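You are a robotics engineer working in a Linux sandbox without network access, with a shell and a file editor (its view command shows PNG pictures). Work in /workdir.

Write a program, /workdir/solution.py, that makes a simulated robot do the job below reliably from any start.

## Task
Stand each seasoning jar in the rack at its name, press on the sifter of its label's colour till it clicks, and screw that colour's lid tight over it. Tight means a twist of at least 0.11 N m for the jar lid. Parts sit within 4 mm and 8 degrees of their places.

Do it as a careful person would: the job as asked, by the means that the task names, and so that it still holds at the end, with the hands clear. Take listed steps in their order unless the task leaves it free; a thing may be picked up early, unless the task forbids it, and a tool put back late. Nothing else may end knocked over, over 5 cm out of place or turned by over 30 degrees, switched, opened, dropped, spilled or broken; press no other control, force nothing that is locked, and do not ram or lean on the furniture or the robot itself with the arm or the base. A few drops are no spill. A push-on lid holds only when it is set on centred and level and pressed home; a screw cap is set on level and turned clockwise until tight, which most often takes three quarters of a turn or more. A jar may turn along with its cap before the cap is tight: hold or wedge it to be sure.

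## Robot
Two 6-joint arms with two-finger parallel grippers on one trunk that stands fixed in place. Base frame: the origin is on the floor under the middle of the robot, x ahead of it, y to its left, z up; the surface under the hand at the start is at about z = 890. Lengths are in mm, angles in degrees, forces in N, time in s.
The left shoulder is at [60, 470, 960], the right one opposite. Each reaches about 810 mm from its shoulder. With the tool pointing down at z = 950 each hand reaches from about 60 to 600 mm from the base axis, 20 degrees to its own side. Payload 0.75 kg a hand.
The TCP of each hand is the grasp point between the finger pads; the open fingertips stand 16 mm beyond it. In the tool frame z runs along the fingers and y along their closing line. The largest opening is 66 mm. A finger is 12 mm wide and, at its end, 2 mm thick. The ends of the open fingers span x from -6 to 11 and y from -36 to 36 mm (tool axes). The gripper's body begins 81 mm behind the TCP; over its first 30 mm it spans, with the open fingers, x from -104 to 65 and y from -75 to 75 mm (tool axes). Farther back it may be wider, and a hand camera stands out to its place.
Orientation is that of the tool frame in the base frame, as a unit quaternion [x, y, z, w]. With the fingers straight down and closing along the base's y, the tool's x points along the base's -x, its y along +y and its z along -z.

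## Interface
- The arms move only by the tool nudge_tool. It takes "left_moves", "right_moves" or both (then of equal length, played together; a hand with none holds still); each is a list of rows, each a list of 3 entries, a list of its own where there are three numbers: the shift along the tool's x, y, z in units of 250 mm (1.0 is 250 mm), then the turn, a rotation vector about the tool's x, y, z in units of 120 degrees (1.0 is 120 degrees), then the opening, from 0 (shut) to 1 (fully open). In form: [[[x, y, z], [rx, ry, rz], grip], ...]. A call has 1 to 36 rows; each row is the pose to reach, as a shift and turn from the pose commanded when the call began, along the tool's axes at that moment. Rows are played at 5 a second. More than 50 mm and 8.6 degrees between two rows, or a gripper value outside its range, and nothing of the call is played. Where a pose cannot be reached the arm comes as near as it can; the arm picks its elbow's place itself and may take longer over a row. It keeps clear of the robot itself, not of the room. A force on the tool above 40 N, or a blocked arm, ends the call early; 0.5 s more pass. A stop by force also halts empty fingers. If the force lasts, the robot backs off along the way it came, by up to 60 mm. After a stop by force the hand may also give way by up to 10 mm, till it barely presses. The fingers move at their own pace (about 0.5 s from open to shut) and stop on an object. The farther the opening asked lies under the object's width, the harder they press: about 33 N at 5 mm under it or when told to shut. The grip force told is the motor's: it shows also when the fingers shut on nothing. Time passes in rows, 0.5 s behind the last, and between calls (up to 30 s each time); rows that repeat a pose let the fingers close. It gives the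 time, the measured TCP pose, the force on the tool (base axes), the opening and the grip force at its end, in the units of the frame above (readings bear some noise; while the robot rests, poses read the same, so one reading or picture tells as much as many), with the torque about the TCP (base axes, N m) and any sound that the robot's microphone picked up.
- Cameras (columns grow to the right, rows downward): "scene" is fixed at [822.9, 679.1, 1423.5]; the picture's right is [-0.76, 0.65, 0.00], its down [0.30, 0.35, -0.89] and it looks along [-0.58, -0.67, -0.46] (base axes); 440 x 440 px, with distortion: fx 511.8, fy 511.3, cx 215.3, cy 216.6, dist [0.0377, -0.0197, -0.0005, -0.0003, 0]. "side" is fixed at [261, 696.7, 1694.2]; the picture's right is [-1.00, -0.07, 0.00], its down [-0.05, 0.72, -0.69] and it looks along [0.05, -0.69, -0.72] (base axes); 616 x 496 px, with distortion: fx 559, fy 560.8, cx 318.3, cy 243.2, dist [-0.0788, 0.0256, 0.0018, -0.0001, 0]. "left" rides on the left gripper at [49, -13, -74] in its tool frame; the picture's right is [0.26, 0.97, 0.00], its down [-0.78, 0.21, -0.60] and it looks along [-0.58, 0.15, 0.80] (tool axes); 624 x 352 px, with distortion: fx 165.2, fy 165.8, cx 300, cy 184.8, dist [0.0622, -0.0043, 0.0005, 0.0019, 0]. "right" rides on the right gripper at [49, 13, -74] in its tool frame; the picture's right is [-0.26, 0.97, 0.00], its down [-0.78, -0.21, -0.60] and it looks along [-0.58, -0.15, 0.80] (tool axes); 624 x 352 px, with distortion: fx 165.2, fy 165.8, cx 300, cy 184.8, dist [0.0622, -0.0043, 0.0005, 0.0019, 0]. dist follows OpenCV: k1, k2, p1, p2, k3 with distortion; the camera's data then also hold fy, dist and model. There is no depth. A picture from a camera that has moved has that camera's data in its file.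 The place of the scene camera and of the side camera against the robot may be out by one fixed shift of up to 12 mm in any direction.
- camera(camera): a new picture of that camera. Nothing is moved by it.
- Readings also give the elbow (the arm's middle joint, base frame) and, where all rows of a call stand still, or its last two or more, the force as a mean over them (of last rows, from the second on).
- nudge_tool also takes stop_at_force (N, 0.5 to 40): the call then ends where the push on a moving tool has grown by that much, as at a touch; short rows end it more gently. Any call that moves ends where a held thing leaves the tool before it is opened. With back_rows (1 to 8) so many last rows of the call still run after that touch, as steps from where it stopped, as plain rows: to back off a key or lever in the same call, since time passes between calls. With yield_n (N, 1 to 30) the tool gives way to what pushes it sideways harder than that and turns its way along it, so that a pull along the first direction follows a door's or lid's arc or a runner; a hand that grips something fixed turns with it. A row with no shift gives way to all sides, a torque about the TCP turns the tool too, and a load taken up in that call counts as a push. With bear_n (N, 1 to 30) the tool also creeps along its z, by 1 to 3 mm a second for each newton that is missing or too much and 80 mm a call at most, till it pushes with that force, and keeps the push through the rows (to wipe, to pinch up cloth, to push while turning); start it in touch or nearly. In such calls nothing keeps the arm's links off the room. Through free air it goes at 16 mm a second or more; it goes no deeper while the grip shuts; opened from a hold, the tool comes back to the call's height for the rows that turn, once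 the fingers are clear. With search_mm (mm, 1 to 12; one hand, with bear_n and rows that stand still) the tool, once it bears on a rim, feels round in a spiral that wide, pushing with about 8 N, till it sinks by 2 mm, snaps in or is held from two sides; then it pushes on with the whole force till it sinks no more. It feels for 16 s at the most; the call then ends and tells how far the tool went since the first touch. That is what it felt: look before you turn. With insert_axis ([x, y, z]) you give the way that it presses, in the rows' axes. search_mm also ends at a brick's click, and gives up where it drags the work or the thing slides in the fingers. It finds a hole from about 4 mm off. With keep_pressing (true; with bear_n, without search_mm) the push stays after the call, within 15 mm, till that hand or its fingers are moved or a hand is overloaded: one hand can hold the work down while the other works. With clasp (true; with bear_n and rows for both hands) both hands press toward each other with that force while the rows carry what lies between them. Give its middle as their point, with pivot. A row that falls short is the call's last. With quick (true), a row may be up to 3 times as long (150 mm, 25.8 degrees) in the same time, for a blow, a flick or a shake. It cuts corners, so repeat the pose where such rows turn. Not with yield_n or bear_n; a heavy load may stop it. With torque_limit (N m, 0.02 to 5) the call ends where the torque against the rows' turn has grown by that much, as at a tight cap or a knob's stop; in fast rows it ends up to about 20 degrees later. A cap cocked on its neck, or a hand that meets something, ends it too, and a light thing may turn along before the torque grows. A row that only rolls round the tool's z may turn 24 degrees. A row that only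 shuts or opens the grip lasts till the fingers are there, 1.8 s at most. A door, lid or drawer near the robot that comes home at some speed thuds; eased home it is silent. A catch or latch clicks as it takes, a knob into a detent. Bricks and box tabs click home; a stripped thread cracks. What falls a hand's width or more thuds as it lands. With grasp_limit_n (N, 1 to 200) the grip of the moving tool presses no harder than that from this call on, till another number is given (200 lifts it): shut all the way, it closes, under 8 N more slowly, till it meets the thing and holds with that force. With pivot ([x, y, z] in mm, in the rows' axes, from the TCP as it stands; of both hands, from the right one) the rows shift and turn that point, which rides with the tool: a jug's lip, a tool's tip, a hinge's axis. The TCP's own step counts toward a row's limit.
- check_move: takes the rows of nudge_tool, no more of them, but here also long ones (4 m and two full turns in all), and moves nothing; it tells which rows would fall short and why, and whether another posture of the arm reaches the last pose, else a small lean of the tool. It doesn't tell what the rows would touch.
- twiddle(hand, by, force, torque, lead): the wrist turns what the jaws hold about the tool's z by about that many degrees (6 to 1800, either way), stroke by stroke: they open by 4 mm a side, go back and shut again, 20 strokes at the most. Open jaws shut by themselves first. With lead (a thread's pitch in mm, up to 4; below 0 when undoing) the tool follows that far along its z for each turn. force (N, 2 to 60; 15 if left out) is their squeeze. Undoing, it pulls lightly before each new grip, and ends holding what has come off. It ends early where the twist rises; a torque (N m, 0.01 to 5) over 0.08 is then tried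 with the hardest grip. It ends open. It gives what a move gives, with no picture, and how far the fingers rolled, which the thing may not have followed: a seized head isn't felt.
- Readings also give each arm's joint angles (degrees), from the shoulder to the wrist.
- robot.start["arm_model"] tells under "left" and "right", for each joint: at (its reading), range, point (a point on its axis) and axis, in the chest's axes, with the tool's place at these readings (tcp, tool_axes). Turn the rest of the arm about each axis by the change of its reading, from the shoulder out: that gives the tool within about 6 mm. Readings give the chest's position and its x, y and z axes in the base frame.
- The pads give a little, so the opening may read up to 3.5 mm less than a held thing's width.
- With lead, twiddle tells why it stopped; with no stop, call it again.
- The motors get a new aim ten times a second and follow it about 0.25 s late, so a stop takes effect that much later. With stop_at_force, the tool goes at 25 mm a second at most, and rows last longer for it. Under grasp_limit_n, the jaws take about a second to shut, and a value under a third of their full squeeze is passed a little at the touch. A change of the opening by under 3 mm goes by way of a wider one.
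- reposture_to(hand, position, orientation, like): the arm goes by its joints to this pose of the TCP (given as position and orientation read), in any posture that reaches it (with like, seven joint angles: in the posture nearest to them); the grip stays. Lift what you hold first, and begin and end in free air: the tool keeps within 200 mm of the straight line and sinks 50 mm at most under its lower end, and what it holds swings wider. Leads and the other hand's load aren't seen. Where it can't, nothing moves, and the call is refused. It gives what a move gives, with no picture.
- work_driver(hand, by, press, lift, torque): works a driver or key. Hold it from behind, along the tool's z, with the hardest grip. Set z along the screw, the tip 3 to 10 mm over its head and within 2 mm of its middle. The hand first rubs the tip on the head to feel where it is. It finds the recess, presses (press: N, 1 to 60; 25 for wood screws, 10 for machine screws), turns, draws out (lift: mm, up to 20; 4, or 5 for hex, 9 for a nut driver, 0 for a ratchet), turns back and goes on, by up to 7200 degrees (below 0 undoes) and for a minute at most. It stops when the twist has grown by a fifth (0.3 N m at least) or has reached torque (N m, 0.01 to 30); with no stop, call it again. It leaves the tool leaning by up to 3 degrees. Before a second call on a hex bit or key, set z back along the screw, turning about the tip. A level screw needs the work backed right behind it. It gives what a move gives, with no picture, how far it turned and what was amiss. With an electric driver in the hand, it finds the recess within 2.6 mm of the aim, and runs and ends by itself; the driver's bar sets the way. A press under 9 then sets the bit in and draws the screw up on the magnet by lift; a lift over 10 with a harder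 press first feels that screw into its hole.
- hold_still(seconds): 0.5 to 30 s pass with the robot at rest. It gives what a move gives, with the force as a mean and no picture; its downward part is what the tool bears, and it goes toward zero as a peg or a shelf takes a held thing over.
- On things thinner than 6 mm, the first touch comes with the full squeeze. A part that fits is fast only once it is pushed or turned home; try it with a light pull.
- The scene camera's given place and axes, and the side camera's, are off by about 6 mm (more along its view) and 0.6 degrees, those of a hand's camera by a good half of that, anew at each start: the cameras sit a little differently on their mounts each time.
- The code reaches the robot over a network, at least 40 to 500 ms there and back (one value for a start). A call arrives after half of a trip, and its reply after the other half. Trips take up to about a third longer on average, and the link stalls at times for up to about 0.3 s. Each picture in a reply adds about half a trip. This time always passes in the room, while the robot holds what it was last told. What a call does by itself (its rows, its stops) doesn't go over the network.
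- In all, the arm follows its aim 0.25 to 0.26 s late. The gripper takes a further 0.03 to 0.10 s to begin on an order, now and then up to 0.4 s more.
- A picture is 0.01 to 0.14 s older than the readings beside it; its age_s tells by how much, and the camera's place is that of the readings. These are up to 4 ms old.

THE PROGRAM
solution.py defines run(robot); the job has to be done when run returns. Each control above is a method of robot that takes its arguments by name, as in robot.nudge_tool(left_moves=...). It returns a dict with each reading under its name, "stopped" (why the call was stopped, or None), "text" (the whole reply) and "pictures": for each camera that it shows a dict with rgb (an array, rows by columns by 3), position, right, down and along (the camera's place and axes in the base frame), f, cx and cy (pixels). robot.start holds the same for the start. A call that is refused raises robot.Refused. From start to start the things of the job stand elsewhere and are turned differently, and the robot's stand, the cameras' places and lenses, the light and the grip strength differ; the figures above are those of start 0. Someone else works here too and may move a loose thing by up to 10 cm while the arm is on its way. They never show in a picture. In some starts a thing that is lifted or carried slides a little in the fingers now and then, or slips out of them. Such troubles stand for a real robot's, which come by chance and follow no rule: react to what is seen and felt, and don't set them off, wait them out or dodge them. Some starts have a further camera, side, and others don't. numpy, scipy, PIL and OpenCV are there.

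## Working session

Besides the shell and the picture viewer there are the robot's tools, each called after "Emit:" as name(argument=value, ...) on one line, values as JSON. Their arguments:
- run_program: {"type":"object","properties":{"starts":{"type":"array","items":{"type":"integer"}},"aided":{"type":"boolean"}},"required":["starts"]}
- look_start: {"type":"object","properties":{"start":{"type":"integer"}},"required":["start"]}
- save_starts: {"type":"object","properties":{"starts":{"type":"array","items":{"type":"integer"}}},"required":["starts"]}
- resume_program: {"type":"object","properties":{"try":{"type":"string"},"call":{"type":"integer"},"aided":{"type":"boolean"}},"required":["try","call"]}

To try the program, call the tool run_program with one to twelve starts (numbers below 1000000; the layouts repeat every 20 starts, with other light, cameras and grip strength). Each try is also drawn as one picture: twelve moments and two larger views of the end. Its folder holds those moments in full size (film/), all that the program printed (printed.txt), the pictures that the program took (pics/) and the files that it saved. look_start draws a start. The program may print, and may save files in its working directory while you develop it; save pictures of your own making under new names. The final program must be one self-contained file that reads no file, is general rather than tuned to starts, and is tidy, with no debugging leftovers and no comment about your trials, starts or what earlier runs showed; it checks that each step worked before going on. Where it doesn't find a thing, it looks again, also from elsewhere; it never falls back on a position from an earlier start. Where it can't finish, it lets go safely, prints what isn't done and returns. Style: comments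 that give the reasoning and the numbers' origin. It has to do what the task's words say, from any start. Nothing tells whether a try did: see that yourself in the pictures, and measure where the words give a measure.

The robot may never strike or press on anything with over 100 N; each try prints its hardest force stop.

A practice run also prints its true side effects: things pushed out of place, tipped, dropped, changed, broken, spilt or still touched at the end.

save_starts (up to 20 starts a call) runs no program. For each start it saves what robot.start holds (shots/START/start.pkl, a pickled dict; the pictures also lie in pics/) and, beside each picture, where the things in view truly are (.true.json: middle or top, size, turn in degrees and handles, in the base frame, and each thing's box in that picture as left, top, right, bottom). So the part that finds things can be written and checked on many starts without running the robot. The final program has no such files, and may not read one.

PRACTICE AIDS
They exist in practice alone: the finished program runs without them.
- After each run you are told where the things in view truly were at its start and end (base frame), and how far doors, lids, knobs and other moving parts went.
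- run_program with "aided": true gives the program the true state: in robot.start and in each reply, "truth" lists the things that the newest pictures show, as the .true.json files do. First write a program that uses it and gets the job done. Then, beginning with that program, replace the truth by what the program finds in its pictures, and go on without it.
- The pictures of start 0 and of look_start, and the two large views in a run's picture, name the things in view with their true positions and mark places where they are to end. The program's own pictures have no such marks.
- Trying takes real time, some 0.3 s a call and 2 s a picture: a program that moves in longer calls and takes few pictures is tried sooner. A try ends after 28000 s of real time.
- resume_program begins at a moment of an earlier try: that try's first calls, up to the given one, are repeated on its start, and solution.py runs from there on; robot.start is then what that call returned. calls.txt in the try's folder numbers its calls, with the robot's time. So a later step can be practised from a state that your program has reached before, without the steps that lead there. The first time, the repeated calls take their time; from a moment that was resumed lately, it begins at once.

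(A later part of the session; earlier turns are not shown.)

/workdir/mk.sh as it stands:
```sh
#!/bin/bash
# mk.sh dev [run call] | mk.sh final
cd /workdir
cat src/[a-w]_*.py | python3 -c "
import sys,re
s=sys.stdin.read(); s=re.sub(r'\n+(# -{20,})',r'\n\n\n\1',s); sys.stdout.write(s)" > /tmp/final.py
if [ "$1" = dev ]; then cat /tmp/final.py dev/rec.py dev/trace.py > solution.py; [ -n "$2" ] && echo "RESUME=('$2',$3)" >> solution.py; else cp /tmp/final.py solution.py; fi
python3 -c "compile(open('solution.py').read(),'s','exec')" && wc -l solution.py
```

Emit:
run_program(starts=[200,201,202,203,204,205,206,207,208,209,210,211])

```text
start 200: the program ran to its end; ended at 1161 s after 609 calls; force stops 0; side effects: none; picture: runs/023_start200/film.png
truly, at the start (base frame, mm): seasoning rack middle [447.0, -4.0, 904.0], turned -89.0 degrees; chilli jar middle [443.0, 215.0, 929.0], turned 124.0 degrees; sesame jar middle [342.0, 308.0, 929.0], turned 76.0 degrees; seaweed jar middle [440.0, 344.0, 929.0], turned 161.0 degrees; sea salt jar middle [308.0, 219.0, 929.0], turned 67.0 degrees; jar sifter middle [344.0, -75.0, 896.0], turned -99.0 degrees; jar lid middle [351.0, -388.0, 904.0], turned 124.0 degrees; jar sifter middle [350.0, 134.0, 896.0], turned 35.0 degrees; jar lid middle [466.0, -209.0, 904.0], turned -31.0 degrees; jar sifter middle [327.0, -150.0, 896.0], turned 1.0 degrees; jar lid middle [342.0, -243.0, 904.0], turned 75.0 degrees; jar sifter middle [339.0, 0.0, 896.0], turned 7.0 degrees; jar lid middle [428.0, -314.0, 904.0], turned 103.0 degrees; cereal bowl middle [590.0, -180.0, 921.0], turned -90.0 degrees; kitchen scale tare button middle [554.0, -45.0, 909.0], slid to -0.0 (shut 0.0, open 2.0); teaspoon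 middle [520.0, 250.0, 897.0], turned -90.0 degrees
truly, at the end (base frame, mm): seasoning rack middle [447.0, -4.0, 904.0], turned -89.0 degrees; chilli jar middle [454.0, 104.0, 939.0], turned 91.0 degrees; sesame jar middle [454.0, 33.0, 939.0], turned 92.0 degrees; seaweed jar middle [454.0, -41.0, 939.0], turned 91.0 degrees; sea salt jar middle [455.0, -113.0, 939.0], turned 1.0 degrees; jar sifter middle [454.0, 104.0, 976.0], turned -75.0 degrees; jar lid middle [454.0, 104.0, 972.0], turned 176.0 degrees; jar sifter middle [454.0, 33.0, 976.0], turned 42.0 degrees; jar lid middle [454.0, 33.0, 972.0], turned -9.0 degrees; jar sifter middle [454.0, -41.0, 976.0], turned -3.0 degrees; jar lid middle [454.0, -41.0, 972.0], turned 81.0 degrees; jar sifter middle [455.0, -113.0, 976.0], turned -15.0 degrees; jar lid middle [455.0, -113.0, 972.0], turned 118.0 degrees; mug middle [580.0, -380.0, 937.0], turned 110.0 degrees; teaspoon middle [520.0, 250.0, 897.0], turned -90.0 degrees; kettle switch middle [613.0, 213.0, 928.0], turned to 0.0 degrees (shut 0.0, open 14.0)
truly, parts that move: kitchen scale tare button slides from 0 (shut) to 2 (open) mm: -0 at the start, -0 to -0 on the way, -0 at the end; kettle switch turns from 0 (shut) to 14 (open) degrees: 0 at the start, 0 to 0 on the way, 0 at the end; kettle lid turns from 0 (shut) to 82 (open) degrees: -0 at the start, -0 to -0 on the way, -0 at the end

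start 201: the program ran to its end; ended at 1058 s after 650 calls; force stops 0; side effects: none; picture: runs/023_start201/film.png
truly, at the start (base frame, mm): seasoning rack middle [500.0, 16.0, 904.0], turned -93.0 degrees; chilli jar middle [426.0, 238.0, 929.0], turned -58.0 degrees; sesame jar middle [428.0, 328.0, 929.0], turned 49.0 degrees; seaweed jar middle [508.0, 306.0, 929.0], turned -27.0 degrees; sea salt jar middle [349.0, 187.0, 929.0], turned 156.0 degrees; jar sifter middle [370.0, -15.0, 896.0], turned 119.0 degrees; jar lid middle [518.0, -352.0, 904.0], turned -10.0 degrees; jar sifter middle [336.0, 114.0, 896.0], turned -90.0 degrees; jar lid middle [448.0, -232.0, 904.0], turned -119.0 degrees; jar sifter middle [335.0, -166.0, 896.0], turned 110.0 degrees; jar lid middle [407.0, -147.0, 904.0], turned -84.0 degrees; jar sifter middle [395.0, 71.0, 896.0], turned -136.0 degrees; jar lid middle [529.0, -188.0, 904.0], turned 154.0 degrees; kitchen scale tare button middle [604.0, -45.0, 909.0], slid to -0.0 (shut 0.0, open 2.0); cereal bowl middle [640.0, -180.0, 921.0], turned -90.0 degrees; teaspoon middle [570.0, 250.0, 897.0], turned -90.0 degrees
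truly, at the end (base frame, mm): seasoning rack middle [500.0, 15.0, 904.0], turned -93.0 degrees; chilli jar middle [513.0, 123.0, 939.0], turned -95.0 degrees; sesame jar middle [509.0, 51.0, 939.0], turned -5.0 degrees; seaweed jar middle [506.0, -21.0, 939.0], turned -95.0 degrees; sea salt jar middle [502.0, -94.0, 939.0], turned 87.0 degrees; jar sifter middle [513.0, 123.0, 976.0], turned 134.0 degrees; jar lid middle [513.0, 123.0, 972.0], turned 52.0 degrees; jar sifter middle [509.0, 51.0, 976.0], turned -84.0 degrees; jar lid middle [509.0, 51.0, 972.0], turned -99.0 degrees; jar sifter middle [506.0, -21.0, 976.0], turned 106.0 degrees; jar lid middle [506.0, -21.0, 972.0], turned -83.0 degrees; jar sifter middle [502.0, -94.0, 976.0], turned -126.0 degrees; jar lid middle [502.0, -94.0, 972.0], turned 163.0 degrees; teaspoon middle [570.0, 250.0, 897.0], turned -90.0 degrees; mug middle [630.0, -380.0, 937.0], turned 110.0 degrees; kettle switch middle [663.0, 213.0, 928.0], turned to 0.0 degrees (shut 0.0, open 14.0)
truly, parts that move: kitchen scale tare button slides from 0 (shut) to 2 (open) mm: -0 at the start, -0 to -0 on the way, -0 at the end; kettle switch turns from 0 (shut) to 14 (open) degrees: 0 at the start, 0 to 0 on the way, 0 at the end; kettle lid turns from 0 (shut) to 82 (open) degrees: -0 at the start, -0 to -0 on the way, -0 at the end; cutlery drawer slides from 0 (shut) to 420 (open) mm: 0 at the start, 0 to 0 on the way, 0 at the end
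press sifter blue - the blue sifter has been moved

start 202: the program ran to its end; ended at 1060 s after 685 calls; force stops 0; side effects: none; picture: runs/023_start202/film.png
truly, at the start (base frame, mm): seasoning rack middle [425.0, 107.0, 904.0], turned -94.0 degrees; chilli jar middle [442.0, 314.0, 929.0], turned 29.0 degrees; sesame jar middle [327.0, 404.0, 929.0], turned -127.0 degrees; seaweed jar middle [513.0, 417.0, 929.0], turned -164.0 degrees; sea salt jar middle [323.0, 333.0, 929.0], turned -92.0 degrees; jar sifter middle [338.0, 68.0, 896.0], turned 88.0 degrees; jar lid middle [342.0, -216.0, 904.0], turned 57.0 degrees; jar sifter middle [321.0, 137.0, 896.0], turned -128.0 degrees; jar lid middle [474.0, -111.0, 904.0], turned -72.0 degrees; jar sifter middle [293.0, -70.0, 896.0], turned -68.0 degrees; jar lid middle [375.0, -101.0, 904.0], turned 88.0 degrees; jar sifter middle [324.0, 5.0, 896.0], turned -167.0 degrees; jar lid middle [367.0, -328.0, 904.0], turned -157.0 degrees; teaspoon middle [520.0, 300.0, 897.0], turned -90.0 degrees; kitchen scale tare button middle [554.0, 5.0, 909.0], slid to -0.0 (shut 0.0, open 2.0); cereal bowl middle [590.0, -130.0, 921.0], turned -90.0 degrees
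truly, at the end (base frame, mm): seasoning rack middle [425.0, 107.0, 904.0], turned -94.0 degrees; chilli jar middle [440.0, 214.0, 939.0], turned -4.0 degrees; sesame jar middle [436.0, 141.0, 939.0], turned 176.0 degrees; seaweed jar middle [430.0, 71.0, 939.0], turned 176.0 degrees; sea salt jar middle [425.0, -2.0, 939.0], turned -93.0 degrees; jar sifter middle [440.0, 214.0, 976.0], turned 104.0 degrees; jar lid middle [440.0, 214.0, 972.0], turned 111.0 degrees; jar sifter middle [436.0, 141.0, 976.0], turned -118.0 degrees; jar lid middle [436.0, 141.0, 972.0], turned -26.0 degrees; jar sifter middle [430.0, 71.0, 976.0], turned -54.0 degrees; jar lid middle [430.0, 71.0, 972.0], turned 79.0 degrees; jar sifter middle [425.0, -2.0, 976.0], turned 174.0 degrees; jar lid middle [425.0, -2.0, 972.0], turned -129.0 degrees; teaspoon middle [520.0, 300.0, 897.0], turned -90.0 degrees; mug middle [580.0, -330.0, 937.0], turned 110.0 degrees; kettle switch middle [614.0, 262.0, 928.0], turned to 0.0 degrees (shut 0.0, open 14.0)
truly, parts that move: kitchen scale tare button slides from 0 (shut) to 2 (open) mm: -0 at the start, -0 to -0 on the way, -0 at the end; kettle switch turns from 0 (shut) to 14 (open) degrees: 0 at the start, 0 to 0 on the way, 0 at the end; kettle lid turns from 0 (shut) to 82 (open) degrees: -0 at the start, -0 to -0 on the way, -0 at the end
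rack jar blue - the blue jar has been moved
rack jar green - the green jar left the fingers

start 203: the program ran to its end; ended at 1138 s after 667 calls; force stops 0; side effects: none; picture: runs/023_start203/film.png
truly, at the start (base frame, mm): seasoning rack middle [457.0, -38.0, 904.0], turned -90.0 degrees; chilli jar middle [446.0, 195.0, 929.0], turned -54.0 degrees; sesame jar middle [382.0, 301.0, 929.0], turned 111.0 degrees; seaweed jar middle [463.0, 311.0, 929.0], turned 119.0 degrees; sea salt jar middle [348.0, 174.0, 929.0], turned -117.0 degrees; jar sifter middle [370.0, -80.0, 896.0], turned -92.0 degrees; jar lid middle [477.0, -452.0, 904.0], turned -146.0 degrees; jar sifter middle [364.0, 80.0, 896.0], turned -115.0 degrees; jar lid middle [501.0, -237.0, 904.0], turned 34.0 degrees; jar sifter middle [353.0, -146.0, 896.0], turned -79.0 degrees; jar lid middle [408.0, -235.0, 904.0], turned 110.0 degrees; jar sifter middle [352.0, -8.0, 896.0], turned 171.0 degrees; jar lid middle [412.0, -339.0, 904.0], turned 147.0 degrees; cereal bowl middle [640.0, -230.0, 921.0], turned -90.0 degrees; kitchen scale tare button middle [604.0, -95.0, 909.0], slid to -0.0 (shut 0.0, open 2.0); teaspoon middle [570.0, 200.0, 897.0], turned -90.0 degrees
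truly, at the end (base frame, mm): seasoning rack middle [457.0, -38.0, 904.0], turned -90.0 degrees; chilli jar middle [463.0, 71.0, 939.0], turned -89.0 degrees; sesame jar middle [464.0, -3.0, 939.0], turned 91.0 degrees; seaweed jar middle [464.0, -75.0, 939.0], turned 91.0 degrees; sea salt jar middle [466.0, -146.0, 939.0], turned -178.0 degrees; jar sifter middle [463.0, 71.0, 976.0], turned -78.0 degrees; jar lid middle [463.0, 71.0, 972.0], turned -95.0 degrees; jar sifter middle [464.0, -3.0, 976.0], turned -123.0 degrees; jar lid middle [464.0, -3.0, 972.0], turned 60.0 degrees; jar sifter middle [464.0, -75.0, 976.0], turned -78.0 degrees; jar lid middle [464.0, -75.0, 972.0], turned 122.0 degrees; jar sifter middle [466.0, -146.0, 976.0], turned 159.0 degrees; jar lid middle [466.0, -146.0, 972.0], turned 167.0 degrees; mug middle [630.0, -430.0, 937.0], turned 110.0 degrees; teaspoon middle [570.0, 200.0, 897.0], turned -90.0 degrees; cereal bowl middle [640.0, -230.0, 921.0], turned -90.0 degrees
truly, parts that move: kitchen scale tare button slides from 0 (shut) to 2 (open) mm: -0 at the start, -0 to -0 on the way, -0 at the end; kettle switch turns from 0 (shut) to 14 (open) degrees: 0 at the start, 0 to 0 on the way, 0 at the end; kettle lid turns from 0 (shut) to 82 (open) degrees: -0 at the start, -0 to -0 on the way, -0 at the end
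rack jar blue - the blue jar has been moved

start 204: the program ran to its end; ended at 1161 s after 634 calls; force stops 0; side effects: none; picture: runs/023_start204/film.png
truly, at the start (base frame, mm): seasoning rack middle [451.0, 14.0, 904.0], turned -93.0 degrees; chilli jar middle [414.0, 224.0, 929.0], turned -78.0 degrees; sesame jar middle [359.0, 308.0, 929.0], turned -173.0 degrees; seaweed jar middle [450.0, 313.0, 929.0], turned -34.0 degrees; sea salt jar middle [356.0, 110.0, 929.0], turned -25.0 degrees; jar sifter middle [324.0, -69.0, 896.0], turned -150.0 degrees; jar lid middle [329.0, -334.0, 904.0], turned -110.0 degrees; jar sifter middle [306.0, 211.0, 896.0], turned -169.0 degrees; jar lid middle [411.0, -232.0, 904.0], turned -72.0 degrees; jar sifter middle [338.0, -187.0, 896.0], turned -149.0 degrees; jar lid middle [338.0, -256.0, 904.0], turned 169.0 degrees; jar sifter middle [350.0, 38.0, 896.0], turned 19.0 degrees; jar lid middle [433.0, -360.0, 904.0], turned 61.0 degrees; kitchen scale tare button middle [554.0, -45.0, 909.0], slid to -0.0 (shut 0.0, open 2.0); teaspoon middle [520.0, 250.0, 897.0], turned -90.0 degrees; cereal bowl middle [590.0, -180.0, 921.0], turned -90.0 degrees
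truly, at the end (base frame, mm): seasoning rack middle [451.0, 14.0, 904.0], turned -93.0 degrees; chilli jar middle [465.0, 121.0, 939.0], turned -93.0 degrees; sesame jar middle [461.0, 50.0, 939.0], turned 178.0 degrees; seaweed jar middle [457.0, -23.0, 939.0], turned -92.0 degrees; sea salt jar middle [453.0, -95.0, 939.0], turned -2.0 degrees; jar sifter middle [465.0, 121.0, 976.0], turned -127.0 degrees; jar lid middle [465.0, 121.0, 972.0], turned -57.0 degrees; jar sifter middle [461.0, 50.0, 976.0], turned -171.0 degrees; jar lid middle [461.0, 50.0, 972.0], turned -47.0 degrees; jar sifter middle [457.0, -23.0, 976.0], turned -170.0 degrees; jar lid middle [457.0, -23.0, 972.0], turned 178.0 degrees; jar sifter middle [453.0, -95.0, 976.0], turned 2.0 degrees; jar lid middle [453.0, -95.0, 972.0], turned 90.0 degrees; teaspoon middle [520.0, 250.0, 897.0], turned -90.0 degrees; mug middle [580.0, -380.0, 937.0], turned 110.0 degrees; kettle switch middle [613.0, 213.0, 928.0], turned to 0.0 degrees (shut 0.0, open 14.0)
truly, parts that move: kitchen scale tare button slides from 0 (shut) to 2 (open) mm: -0 at the start, -0 to -0 on the way, -0 at the end; kettle switch turns from 0 (shut) to 14 (open) degrees: 0 at the start, 0 to 0 on the way, 0 at the end; kettle lid turns from 0 (shut) to 82 (open) degrees: -0 at the start, -0 to -0 on the way, -0 at the end

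start 205: the program ran to its end; ended at 1403 s after 777 calls; force stops 0; side effects: none; picture: runs/023_start205/film.png
truly, at the start (base frame, mm): seasoning rack middle [547.0, 55.0, 904.0], turned -88.0 degrees; chilli jar middle [492.0, 309.0, 929.0], turned 21.0 degrees; sesame jar middle [415.0, 383.0, 929.0], turned 132.0 degrees; seaweed jar middle [536.0, 402.0, 929.0], turned 37.0 degrees; sea salt jar middle [407.0, 247.0, 929.0], turned -171.0 degrees; jar sifter middle [404.0, 19.0, 896.0], turned -157.0 degrees; jar lid middle [414.0, -300.0, 904.0], turned -156.0 degrees; jar sifter middle [416.0, 172.0, 896.0], turned -60.0 degrees; jar lid middle [563.0, -144.0, 904.0], turned -12.0 degrees; jar sifter middle [462.0, -40.0, 896.0], turned -174.0 degrees; jar lid middle [451.0, -161.0, 904.0], turned 142.0 degrees; jar sifter middle [400.0, 114.0, 896.0], turned 90.0 degrees; jar lid middle [561.0, -292.0, 904.0], turned 91.0 degrees; teaspoon middle [620.0, 300.0, 897.0], turned -90.0 degrees; kitchen scale tare button middle [654.0, 5.0, 909.0], slid to -0.0 (shut 0.0, open 2.0)
truly, at the end (base frame, mm): seasoning rack middle [547.0, 55.0, 904.0], turned -88.0 degrees; chilli jar middle [551.0, 164.0, 939.0], turned 2.0 degrees; sesame jar middle [554.0, 92.0, 939.0], turned 92.0 degrees; seaweed jar middle [556.0, 20.0, 939.0], turned 3.0 degrees; sea salt jar middle [558.0, -53.0, 939.0], turned -177.0 degrees; jar sifter middle [551.0, 164.0, 976.0], turned -135.0 degrees; jar lid middle [551.0, 164.0, 972.0], turned -111.0 degrees; jar sifter middle [554.0, 92.0, 976.0], turned -58.0 degrees; jar lid middle [554.0, 92.0, 972.0], turned 19.0 degrees; jar sifter middle [556.0, 20.0, 976.0], turned -167.0 degrees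; jar lid middle [556.0, 20.0, 972.0], turned 121.0 degrees; jar sifter middle [558.0, -53.0, 976.0], turned 71.0 degrees; jar lid middle [558.0, -53.0, 972.0], turned 113.0 degrees; teaspoon middle [620.0, 300.0, 897.0], turned -90.0 degrees; mug middle [680.0, -330.0, 937.0], turned 110.0 degrees
truly, parts that move: kitchen scale tare button slides from 0 (shut) to 2 (open) mm: -0 at the start, -0 to -0 on the way, -0 at the end; kettle switch turns from 0 (shut) to 14 (open) degrees: 0 at the start, 0 to 0 on the way, 0 at the end; kettle lid turns from 0 (shut) to 82 (open) degrees: -0 at the start, -0 to -0 on the way, -0 at the end
press sifter green - the green sifter has not clicked
screw lid green - the green lid is not where it was thought to be

start 206: the program ran to its end; ended at 1163 s after 650 calls; force stops 0; side effects: none; picture: runs/023_start206/film.png
truly, at the start (base frame, mm): seasoning rack middle [445.0, 9.0, 904.0], turned 88.0 degrees; chilli jar middle [425.0, 240.0, 929.0], turned -89.0 degrees; sesame jar middle [302.0, 360.0, 929.0], turned 113.0 degrees; seaweed jar middle [415.0, 316.0, 929.0], turned -83.0 degrees; sea salt jar middle [322.0, 242.0, 929.0], turned 139.0 degrees; jar sifter middle [286.0, -15.0, 896.0], turned 57.0 degrees; jar lid middle [337.0, -324.0, 904.0], turned -179.0 degrees; jar sifter middle [317.0, 154.0, 896.0], turned -75.0 degrees; jar lid middle [432.0, -220.0, 904.0], turned 21.0 degrees; jar sifter middle [352.0, -70.0, 896.0], turned -116.0 degrees; jar lid middle [300.0, -176.0, 904.0], turned 157.0 degrees; jar sifter middle [353.0, 51.0, 896.0], turned -180.0 degrees; jar lid middle [424.0, -341.0, 904.0], turned 67.0 degrees; kitchen scale tare button middle [554.0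, -45.0, 909.0], slid to -0.0 (shut 0.0, open 2.0); teaspoon middle [520.0, 250.0, 897.0], turned -90.0 degrees; cereal bowl middle [590.0, -180.0, 921.0], turned -90.0 degrees
truly, at the end (base frame, mm): seasoning rack middle [445.0, 9.0, 904.0], turned 88.0 degrees; chilli jar middle [433.0, -99.0, 939.0], turned -92.0 degrees; sesame jar middle [435.0, -26.0, 939.0], turned 88.0 degrees; seaweed jar middle [438.0, 46.0, 939.0], turned -92.0 degrees; sea salt jar middle [441.0, 118.0, 939.0], turned 180.0 degrees; jar sifter middle [433.0, -99.0, 976.0], turned 35.0 degrees; jar lid middle [433.0, -99.0, 972.0], turned -166.0 degrees; jar sifter middle [435.0, -26.0, 976.0], turned -76.0 degrees; jar lid middle [435.0, -26.0, 972.0], turned 35.0 degrees; jar sifter middle [438.0, 46.0, 976.0], turned -103.0 degrees; jar lid middle [438.0, 46.0, 972.0], turned 171.0 degrees; jar sifter middle [441.0, 118.0, 976.0], turned -165.0 degrees; jar lid middle [441.0, 118.0, 972.0], turned 132.0 degrees; teaspoon middle [520.0, 250.0, 897.0], turned -90.0 degrees; mug middle [580.0, -380.0, 937.0], turned 110.0 degrees; kettle switch middle [613.0, 212.0, 928.0], turned to 0.0 degrees (shut 0.0, open 14.0)
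truly, parts that move: kitchen scale tare button slides from 0 (shut) to 2 (open) mm: -0 at the start, -0 to -0 on the way, -0 at the end; kettle switch turns from 0 (shut) to 14 (open) degrees: 0 at the start, 0 to 0 on the way, 0 at the end; kettle lid turns from 0 (shut) to 82 (open) degrees: -0 at the start, -0 to -0 on the way, -0 at the end
screw lid green - the green lid has been moved

start 207: the program ran to its end; ended at 1186 s after 684 calls; force stops 0; side effects: none; picture: runs/023_start207/film.png
truly, at the start (base frame, mm): seasoning rack middle [439.0, -27.0, 904.0], turned -98.0 degrees; chilli jar middle [406.0, 221.0, 929.0], turned -94.0 degrees; sesame jar middle [354.0, 324.0, 929.0], turned -8.0 degrees; seaweed jar middle [420.0, 312.0, 929.0], turned -92.0 degrees; sea salt jar middle [327.0, 147.0, 929.0], turned -82.0 degrees; jar sifter middle [326.0, -45.0, 896.0], turned -10.0 degrees; jar lid middle [329.0, -341.0, 904.0], turned -11.0 degrees; jar sifter middle [334.0, 210.0, 896.0], turned -177.0 degrees; jar lid middle [429.0, -241.0, 904.0], turned -61.0 degrees; jar sifter middle [323.0, -140.0, 896.0], turned -9.0 degrees; jar lid middle [327.0, -221.0, 904.0], turned -84.0 degrees; jar sifter middle [321.0, 32.0, 896.0], turned -103.0 degrees; jar lid middle [414.0, -356.0, 904.0], turned 172.0 degrees; cereal bowl middle [590.0, -180.0, 921.0], turned -90.0 degrees; mug middle [580.0, -380.0, 937.0], turned 110.0 degrees; kitchen scale tare button middle [554.0, -45.0, 909.0], slid to -0.0 (shut 0.0, open 2.0)
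truly, at the end (base frame, mm): seasoning rack middle [439.0, -27.0, 904.0], turned -98.0 degrees; chilli jar middle [462.0, 79.0, 939.0], turned -98.0 degrees; sesame jar middle [452.0, 8.0, 939.0], turned -9.0 degrees; seaweed jar middle [442.0, -65.0, 939.0], turned -99.0 degrees; sea salt jar middle [432.0, -135.0, 939.0], turned -97.0 degrees; jar sifter middle [462.0, 79.0, 976.0], turned 9.0 degrees; jar lid middle [462.0, 79.0, 972.0], turned -39.0 degrees; jar sifter middle [452.0, 8.0, 976.0], turned 180.0 degrees; jar lid middle [452.0, 8.0, 972.0], turned -47.0 degrees; jar sifter middle [442.0, -65.0, 976.0], turned -16.0 degrees; jar lid middle [442.0, -65.0, 972.0], turned -84.0 degrees; jar sifter middle [432.0, -135.0, 976.0], turned -124.0 degrees; jar lid middle [432.0, -135.0, 972.0], turned -166.0 degrees; mug middle [580.0, -380.0, 937.0], turned 110.0 degrees; teaspoon middle [520.0, 250.0, 897.0], turned -90.0 degrees; kettle switch middle [613.0, 213.0, 928.0], turned to 0.0 degrees (shut 0.0, open 14.0)
truly, parts that move: kitchen scale tare button slides from 0 (shut) to 2 (open) mm: -0 at the start, -0 to -0 on the way, -0 at the end; kettle switch turns from 0 (shut) to 14 (open) degrees: 0 at the start, 0 to 0 on the way, 0 at the end; kettle lid turns from 0 (shut) to 82 (open) degrees: -0 at the start, -0 to -0 on the way, -0 at the end

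start 208: the program ran to its end; ended at 1380 s after 681 calls; force stops 0; side effects: none; picture: runs/023_start208/film.png
truly, at the start (base frame, mm): seasoning rack middle [513.0, 37.0, 904.0], turned 90.0 degrees; chilli jar middle [544.0, 249.0, 929.0], turned 67.0 degrees; sesame jar middle [438.0, 391.0, 929.0], turned -108.0 degrees; seaweed jar middle [542.0, 354.0, 929.0], turned -18.0 degrees; sea salt jar middle [461.0, 227.0, 929.0], turned 87.0 degrees; jar sifter middle [411.0, 24.0, 896.0], turned -90.0 degrees; jar lid middle [411.0, -363.0, 904.0], turned -57.0 degrees; jar sifter middle [393.0, 173.0, 896.0], turned 113.0 degrees; jar lid middle [467.0, -179.0, 904.0], turned -58.0 degrees; jar sifter middle [411.0, -87.0, 896.0], turned -46.0 degrees; jar lid middle [386.0, -161.0, 904.0], turned 115.0 degrees; jar sifter middle [417.0, 82.0, 896.0], turned 122.0 degrees; jar lid middle [567.0, -235.0, 904.0], turned 132.0 degrees; cereal bowl middle [690.0, -130.0, 921.0], turned -90.0 degrees; kitchen scale tare button middle [654.0, 5.0, 909.0], slid to -0.0 (shut 0.0, open 2.0); teaspoon middle [620.0, 300.0, 897.0], turned -90.0 degrees
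truly, at the end (base frame, mm): seasoning rack middle [513.0, 37.0, 904.0], turned 90.0 degrees; chilli jar middle [504.0, -72.0, 939.0], turned 0.0 degrees; sesame jar middle [504.0, 2.0, 939.0], turned -179.0 degrees; seaweed jar middle [504.0, 74.0, 939.0], turned -89.0 degrees; sea salt jar middle [503.0, 146.0, 939.0], turned 90.0 degrees; jar sifter middle [504.0, -72.0, 976.0], turned -104.0 degrees; jar lid middle [504.0, -72.0, 972.0], turned -36.0 degrees; jar sifter middle [504.0, 2.0, 976.0], turned 109.0 degrees; jar lid middle [504.0, 2.0, 972.0], turned -47.0 degrees; jar sifter middle [504.0, 74.0, 976.0], turned -29.0 degrees; jar lid middle [504.0, 74.0, 972.0], turned 135.0 degrees; jar sifter middle [503.0, 146.0, 976.0], turned 133.0 degrees; jar lid middle [503.0, 146.0, 972.0], turned -178.0 degrees; teaspoon middle [620.0, 300.0, 897.0], turned -90.0 degrees; mug middle [680.0, -330.0, 937.0], turned 110.0 degrees
truly, parts that move: kitchen scale tare button slides from 0 (shut) to 2 (open) mm: -0 at the start, -0 to -0 on the way, -0 at the end; kettle switch turns from 0 (shut) to 14 (open) degrees: 0 at the start, 0 to 0 on the way, 0 at the end; kettle lid turns from 0 (shut) to 82 (open) degrees: -0 at the start, -0 to -0 on the way, -0 at the end; cutlery drawer slides from 0 (shut) to 420 (open) mm: 0 at the start, 0 to 0 on the way, 0 at the end

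start 209: the program ran to its end; ended at 981 s after 582 calls; force stops 0; side effects: none; picture: runs/023_start209/film.png
truly, at the start (base frame, mm): seasoning rack middle [469.0, -18.0, 904.0], turned -92.0 degrees; chilli jar middle [510.0, 216.0, 929.0], turned -5.0 degrees; sesame jar middle [417.0, 177.0, 929.0], turned 50.0 degrees; seaweed jar middle [446.0, 316.0, 929.0], turned 159.0 degrees; sea salt jar middle [345.0, 209.0, 929.0], turned 8.0 degrees; jar sifter middle [374.0, -77.0, 896.0], turned -111.0 degrees; jar lid middle [373.0, -408.0, 904.0], turned 77.0 degrees; jar sifter middle [359.0, 76.0, 896.0], turned 85.0 degrees; jar lid middle [425.0, -260.0, 904.0], turned 23.0 degrees; jar sifter middle [378.0, -158.0, 896.0], turned -63.0 degrees; jar lid middle [346.0, -255.0, 904.0], turned -20.0 degrees; jar sifter middle [338.0, 1.0, 896.0], turned 131.0 degrees; jar lid middle [490.0, -342.0, 904.0], turned 171.0 degrees; cereal bowl middle [640.0, -230.0, 921.0], turned -90.0 degrees; mug middle [630.0, -430.0, 937.0], turned 110.0 degrees; teaspoon middle [570.0, 200.0, 897.0], turned -90.0 degrees
truly, at the end (base frame, mm): seasoning rack middle [469.0, -18.0, 904.0], turned -92.0 degrees; chilli jar middle [481.0, 90.0, 939.0], turned -4.0 degrees; sesame jar middle [478.0, 18.0, 939.0], turned -4.0 degrees; seaweed jar middle [475.0, -55.0, 939.0], turned 89.0 degrees; sea salt jar middle [473.0, -127.0, 939.0], turned -4.0 degrees; jar sifter middle [481.0, 90.0, 976.0], turned -95.0 degrees; jar lid middle [481.0, 90.0, 972.0], turned 140.0 degrees; jar sifter middle [478.0, 18.0, 976.0], turned 91.0 degrees; jar lid middle [478.0, 18.0, 972.0], turned 38.0 degrees; jar sifter middle [475.0, -55.0, 976.0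], turned -62.0 degrees; jar lid middle [475.0, -55.0, 972.0], turned -12.0 degrees; jar sifter middle [473.0, -127.0, 976.0], turned 111.0 degrees; jar lid middle [473.0, -127.0, 972.0], turned -164.0 degrees; mug middle [630.0, -430.0, 937.0], turned 110.0 degrees; teaspoon middle [570.0, 200.0, 897.0], turned -90.0 degrees; cereal bowl middle [640.0, -230.0, 921.0], turned -90.0 degrees
truly, parts that move: kitchen scale tare button slides from 0 (shut) to 2 (open) mm: -0 at the start, -0 to -0 on the way, -0 at the end; kettle switch turns from 0 (shut) to 14 (open) degrees: 0 at the start, 0 to 0 on the way, 0 at the end; kettle lid turns from 0 (shut) to 82 (open) degrees: -0 at the start, -0 to -0 on the way, -0 at the end; cutlery drawer slides from 0 (shut) to 420 (open) mm: 0 at the start, 0 to 0 on the way, 0 at the end

start 210: the program ran to its end; ended at 1183 s after 769 calls; force stops 0; side effects: none; picture: runs/023_start210/film.png
truly, at the start (base frame, mm): seasoning rack middle [472.0, 9.0, 904.0], turned -81.0 degrees; chilli jar middle [430.0, 205.0, 929.0], turned -82.0 degrees; sesame jar middle [367.0, 314.0, 929.0], turned 100.0 degrees; seaweed jar middle [502.0, 261.0, 929.0], turned -131.0 degrees; sea salt jar middle [359.0, 150.0, 929.0], turned 41.0 degrees; jar sifter middle [360.0, -102.0, 896.0], turned 66.0 degrees; jar lid middle [372.0, -395.0, 904.0], turned -167.0 degrees; jar sifter middle [349.0, 73.0, 896.0], turned 151.0 degrees; jar lid middle [524.0, -240.0, 904.0], turned 156.0 degrees; jar sifter middle [350.0, -166.0, 896.0], turned 69.0 degrees; jar lid middle [429.0, -233.0, 904.0], turned -142.0 degrees; jar sifter middle [369.0, -20.0, 896.0], turned -20.0 degrees; jar lid middle [473.0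, -325.0, 904.0], turned 112.0 degrees; teaspoon middle [570.0, 200.0, 897.0], turned -90.0 degrees; kitchen scale tare button middle [604.0, -95.0, 909.0], slid to -0.0 (shut 0.0, open 2.0); cereal bowl middle [640.0, -230.0, 921.0], turned -90.0 degrees
truly, at the end (base frame, mm): seasoning rack middle [472.0, 9.0, 904.0], turned -81.0 degrees; chilli jar middle [462.0, 116.0, 939.0], turned -80.0 degrees; sesame jar middle [474.0, 47.0, 939.0], turned 99.0 degrees; seaweed jar middle [485.0, -25.0, 939.0], turned -171.0 degrees; sea salt jar middle [497.0, -95.0, 939.0], turned 9.0 degrees; jar sifter middle [462.0, 116.0, 976.0], turned 85.0 degrees; jar lid middle [462.0, 116.0, 972.0], turned -114.0 degrees; jar sifter middle [474.0, 47.0, 976.0], turned 158.0 degrees; jar lid middle [474.0, 47.0, 972.0], turned -176.0 degrees; jar sifter middle [485.0, -25.0, 976.0], turned 68.0 degrees; jar lid middle [485.0, -25.0, 972.0], turned -133.0 degrees; jar sifter middle [497.0, -95.0, 976.0], turned -36.0 degrees; jar lid middle [497.0, -95.0, 972.0], turned 131.0 degrees; mug middle [630.0, -430.0, 937.0], turned 110.0 degrees; teaspoon middle [570.0, 200.0, 897.0], turned -90.0 degrees; cereal bowl middle [640.0, -230.0, 921.0], turned -90.0 degrees
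truly, parts that move: kitchen scale tare button slides from 0 (shut) to 2 (open) mm: -0 at the start, -0 to -0 on the way, -0 at the end; kettle switch turns from 0 (shut) to 14 (open) degrees: 0 at the start, 0 to 0 on the way, 0 at the end; kettle lid turns from 0 (shut) to 82 (open) degrees: -0 at the start, -0 to -0 on the way, -0 at the end; cutlery drawer slides from 0 (shut) to 420 (open) mm: 0 at the start, 0 to 0 on the way, 0 at the end

start 211: the program ran to its end; ended at 1134 s after 703 calls; force stops 0; side effects: none; picture: runs/023_start211/film.png
truly, at the start (base frame, mm): seasoning rack middle [546.0, 92.0, 904.0], turned -90.0 degrees; chilli jar middle [507.0, 297.0, 929.0], turned -15.0 degrees; sesame jar middle [394.0, 447.0, 929.0], turned -11.0 degrees; seaweed jar middle [564.0, 424.0, 929.0], turned 98.0 degrees; sea salt jar middle [422.0, 365.0, 929.0], turned -104.0 degrees; jar sifter middle [456.0, 93.0, 896.0], turned -121.0 degrees; jar lid middle [552.0, -295.0, 904.0], turned -98.0 degrees; jar sifter middle [414.0, 265.0, 896.0], turned -21.0 degrees; jar lid middle [557.0, -105.0, 904.0], turned -80.0 degrees; jar sifter middle [430.0, -5.0, 896.0], turned 92.0 degrees; jar lid middle [466.0, -136.0, 904.0], turned -82.0 degrees; jar sifter middle [437.0, 192.0, 896.0], turned -79.0 degrees; jar lid middle [545.0, -205.0, 904.0], turned 176.0 degrees; kitchen scale tare button middle [654.0, 55.0, 909.0], slid to -0.0 (shut 0.0, open 2.0)
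truly, at the end (base frame, mm): seasoning rack middle [546.0, 91.0, 904.0], turned -90.0 degrees; chilli jar middle [553.0, 200.0, 939.0], turned 0.0 degrees; sesame jar middle [554.0, 128.0, 939.0], turned 1.0 degrees; seaweed jar middle [553.0, 56.0, 939.0], turned 90.0 degrees; sea salt jar middle [554.0, -17.0, 939.0], turned -179.0 degrees; jar sifter middle [553.0, 200.0, 976.0], turned -107.0 degrees; jar lid middle [553.0, 200.0, 972.0], turned -49.0 degrees; jar sifter middle [554.0, 128.0, 976.0], turned -25.0 degrees; jar lid middle [554.0, 128.0, 972.0], turned -49.0 degrees; jar sifter middle [553.0, 56.0, 976.0], turned 102.0 degrees; jar lid middle [553.0, 56.0, 972.0], turned -61.0 degrees; jar sifter middle [554.0, -17.0, 976.0], turned -87.0 degrees; jar lid middle [554.0, -17.0, 972.0], turned -168.0 degrees; teaspoon middle [620.0, 350.0, 897.0], turned -90.0 degrees; mug middle [680.0, -280.0, 937.0], turned 110.0 degrees; kettle switch middle [714.0, 312.0, 928.0], turned to 0.0 degrees (shut 0.0, open 14.0)
truly, parts that move: kitchen scale tare button slides from 0 (shut) to 2 (open) mm: -0 at the start, -0 to -0 on the way, -0 at the end; kettle switch turns from 0 (shut) to 14 (open) degrees: 0 at the start, 0 to 0 on the way, 0 at the end; kettle lid turns from 0 (shut) to 82 (open) degrees: -0 at the start, -0 to -0 on the way, -0 at the end
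rack jar red - the red jar is not where it was thought to be
```

View /workdir/runs/023_start206/film.png

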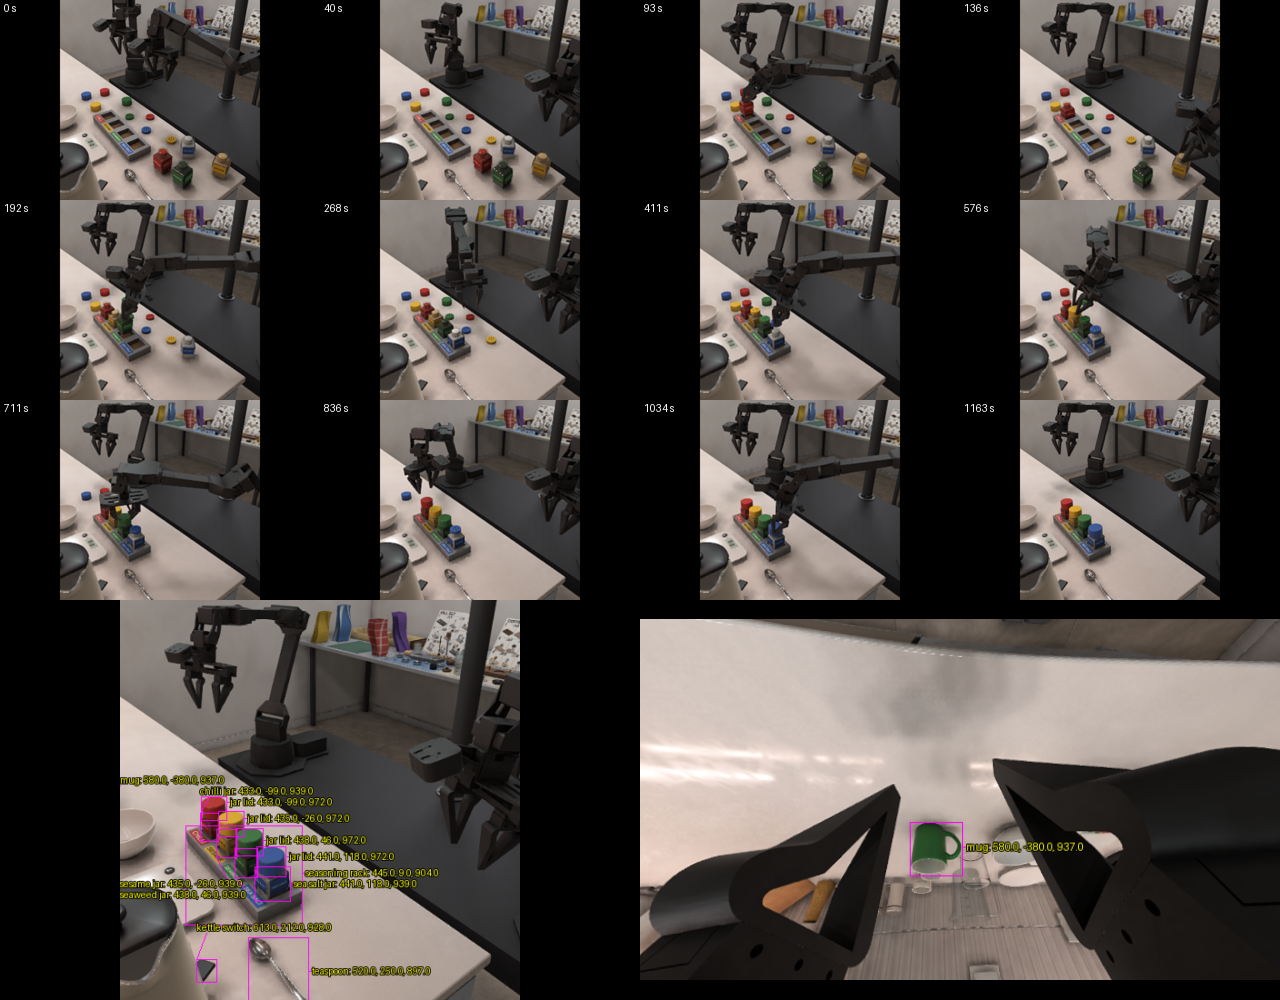

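```bash
cd /workdir; ls runs/023_start205 runs/023_start205/film; ls runs/023_start205/pics | wc -l; head -c 1500 runs/023_start205/calls.txt; echo; tail -n 12 runs/023_start205/calls.txt | cut -c1-300; df -h /workdir | tail -1
```

```text
runs/023_start205:
calls.txt
film
film.png
pics
printed.txt
solution.py

runs/023_start205/film:
00_0s.png
01_40s.png
02_97s.png
03_138s.png
04_232s.png
05_321s.png
06_492s.png
07_677s.png
08_841s.png
09_988s.png
10_1220s.png
11_1403s.png
400
1 3.6 s nudge_tool
2 6.5 s nudge_tool
3 6.8 s camera
4 10.4 s nudge_tool
5 10.7 s camera
6 15.9 s nudge_tool
7 16.2 s camera
8 21.8 s nudge_tool
9 22.2 s camera
10 25.4 s nudge_tool
11 25.7 s camera
12 27.8 s nudge_tool
13 28.1 s camera
14 30.4 s nudge_tool
15 30.7 s camera
16 32.8 s nudge_tool
17 33.1 s camera
18 36.4 s nudge_tool
19 40.1 s nudge_tool
20 40.5 s camera
21 42.6 s nudge_tool
22 43.0 s camera
23 47.5 s nudge_tool
24 47.8 s camera
25 52.1 s nudge_tool
26 52.4 s camera
27 55.4 s nudge_tool
28 55.8 s camera
29 57.9 s nudge_tool
30 58.3 s camera
31 60.3 s nudge_tool
32 60.6 s camera
33 62.7 s nudge_tool
34 63.0 s camera
35 68.0 s nudge_tool
36 70.7 s nudge_tool
37 71.0 s camera
38 72.9 s nudge_tool
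39 74.9 s nudge_tool
40 75.2 s camera
41 77.1 s nudge_tool
42 78.6 s nudge_tool
43 79.0 s camera
44 82.9 s nudge_tool
45 83.2 s camera
46 84.8 s nudge_tool
47 85.1 s camera
48 86.7 s nudge_tool
49 88.6 s nudge_tool
50 90.5 s nudge_tool
51 90.8 s camera
52 96.8 s nudge_tool
53 101.9 s nudge_tool
54 102.2 s camera
55 104.2 s nudge_tool
56 106.2 s nudge_tool
57 106.5 s camera
58 108.2 s nudge_tool
59 109.6 s nudge_tool
60 109.9 s camera
61 113.5 s nudge_tool
62 113.8 s camera
63 115.7 s nudge_tool
64 117.3 s nudge_tool
65 117.7 s camera
66 119.6 s nudge_tool
67 120.9 s nudge_tool
68 121.2 s camera
69 122.6 s nudge_tool
70 124.3 s nudge_tool
71 124.6 s camera
72 126.2 s nudge_tool
73 127.5 s nudge_tool
74 128.9 s nudge_tool
75 130.3 s nudge_tool
76 131.9 s nudge_tool
77 133.3
766 1381.5 s nudge_tool
767 1382.7 s nudge_tool
768 1384.2 s nudge_tool
769 1387.8 s nudge_tool
770 1388.1 s camera
771 1389.8 s nudge_tool
772 1391.6 s nudge_tool
773 1393.0 s nudge_tool
774 1394.2 s nudge_tool
775 1396.5 s nudge_tool
776 1398.4 s nudge_tool
777 1403.3 s nudge_tool
/dev/vda        252G  8.5G   73G  11% /
```

```bash
cd /workdir; ./mk.sh dev
```

```text
1823 solution.py
```

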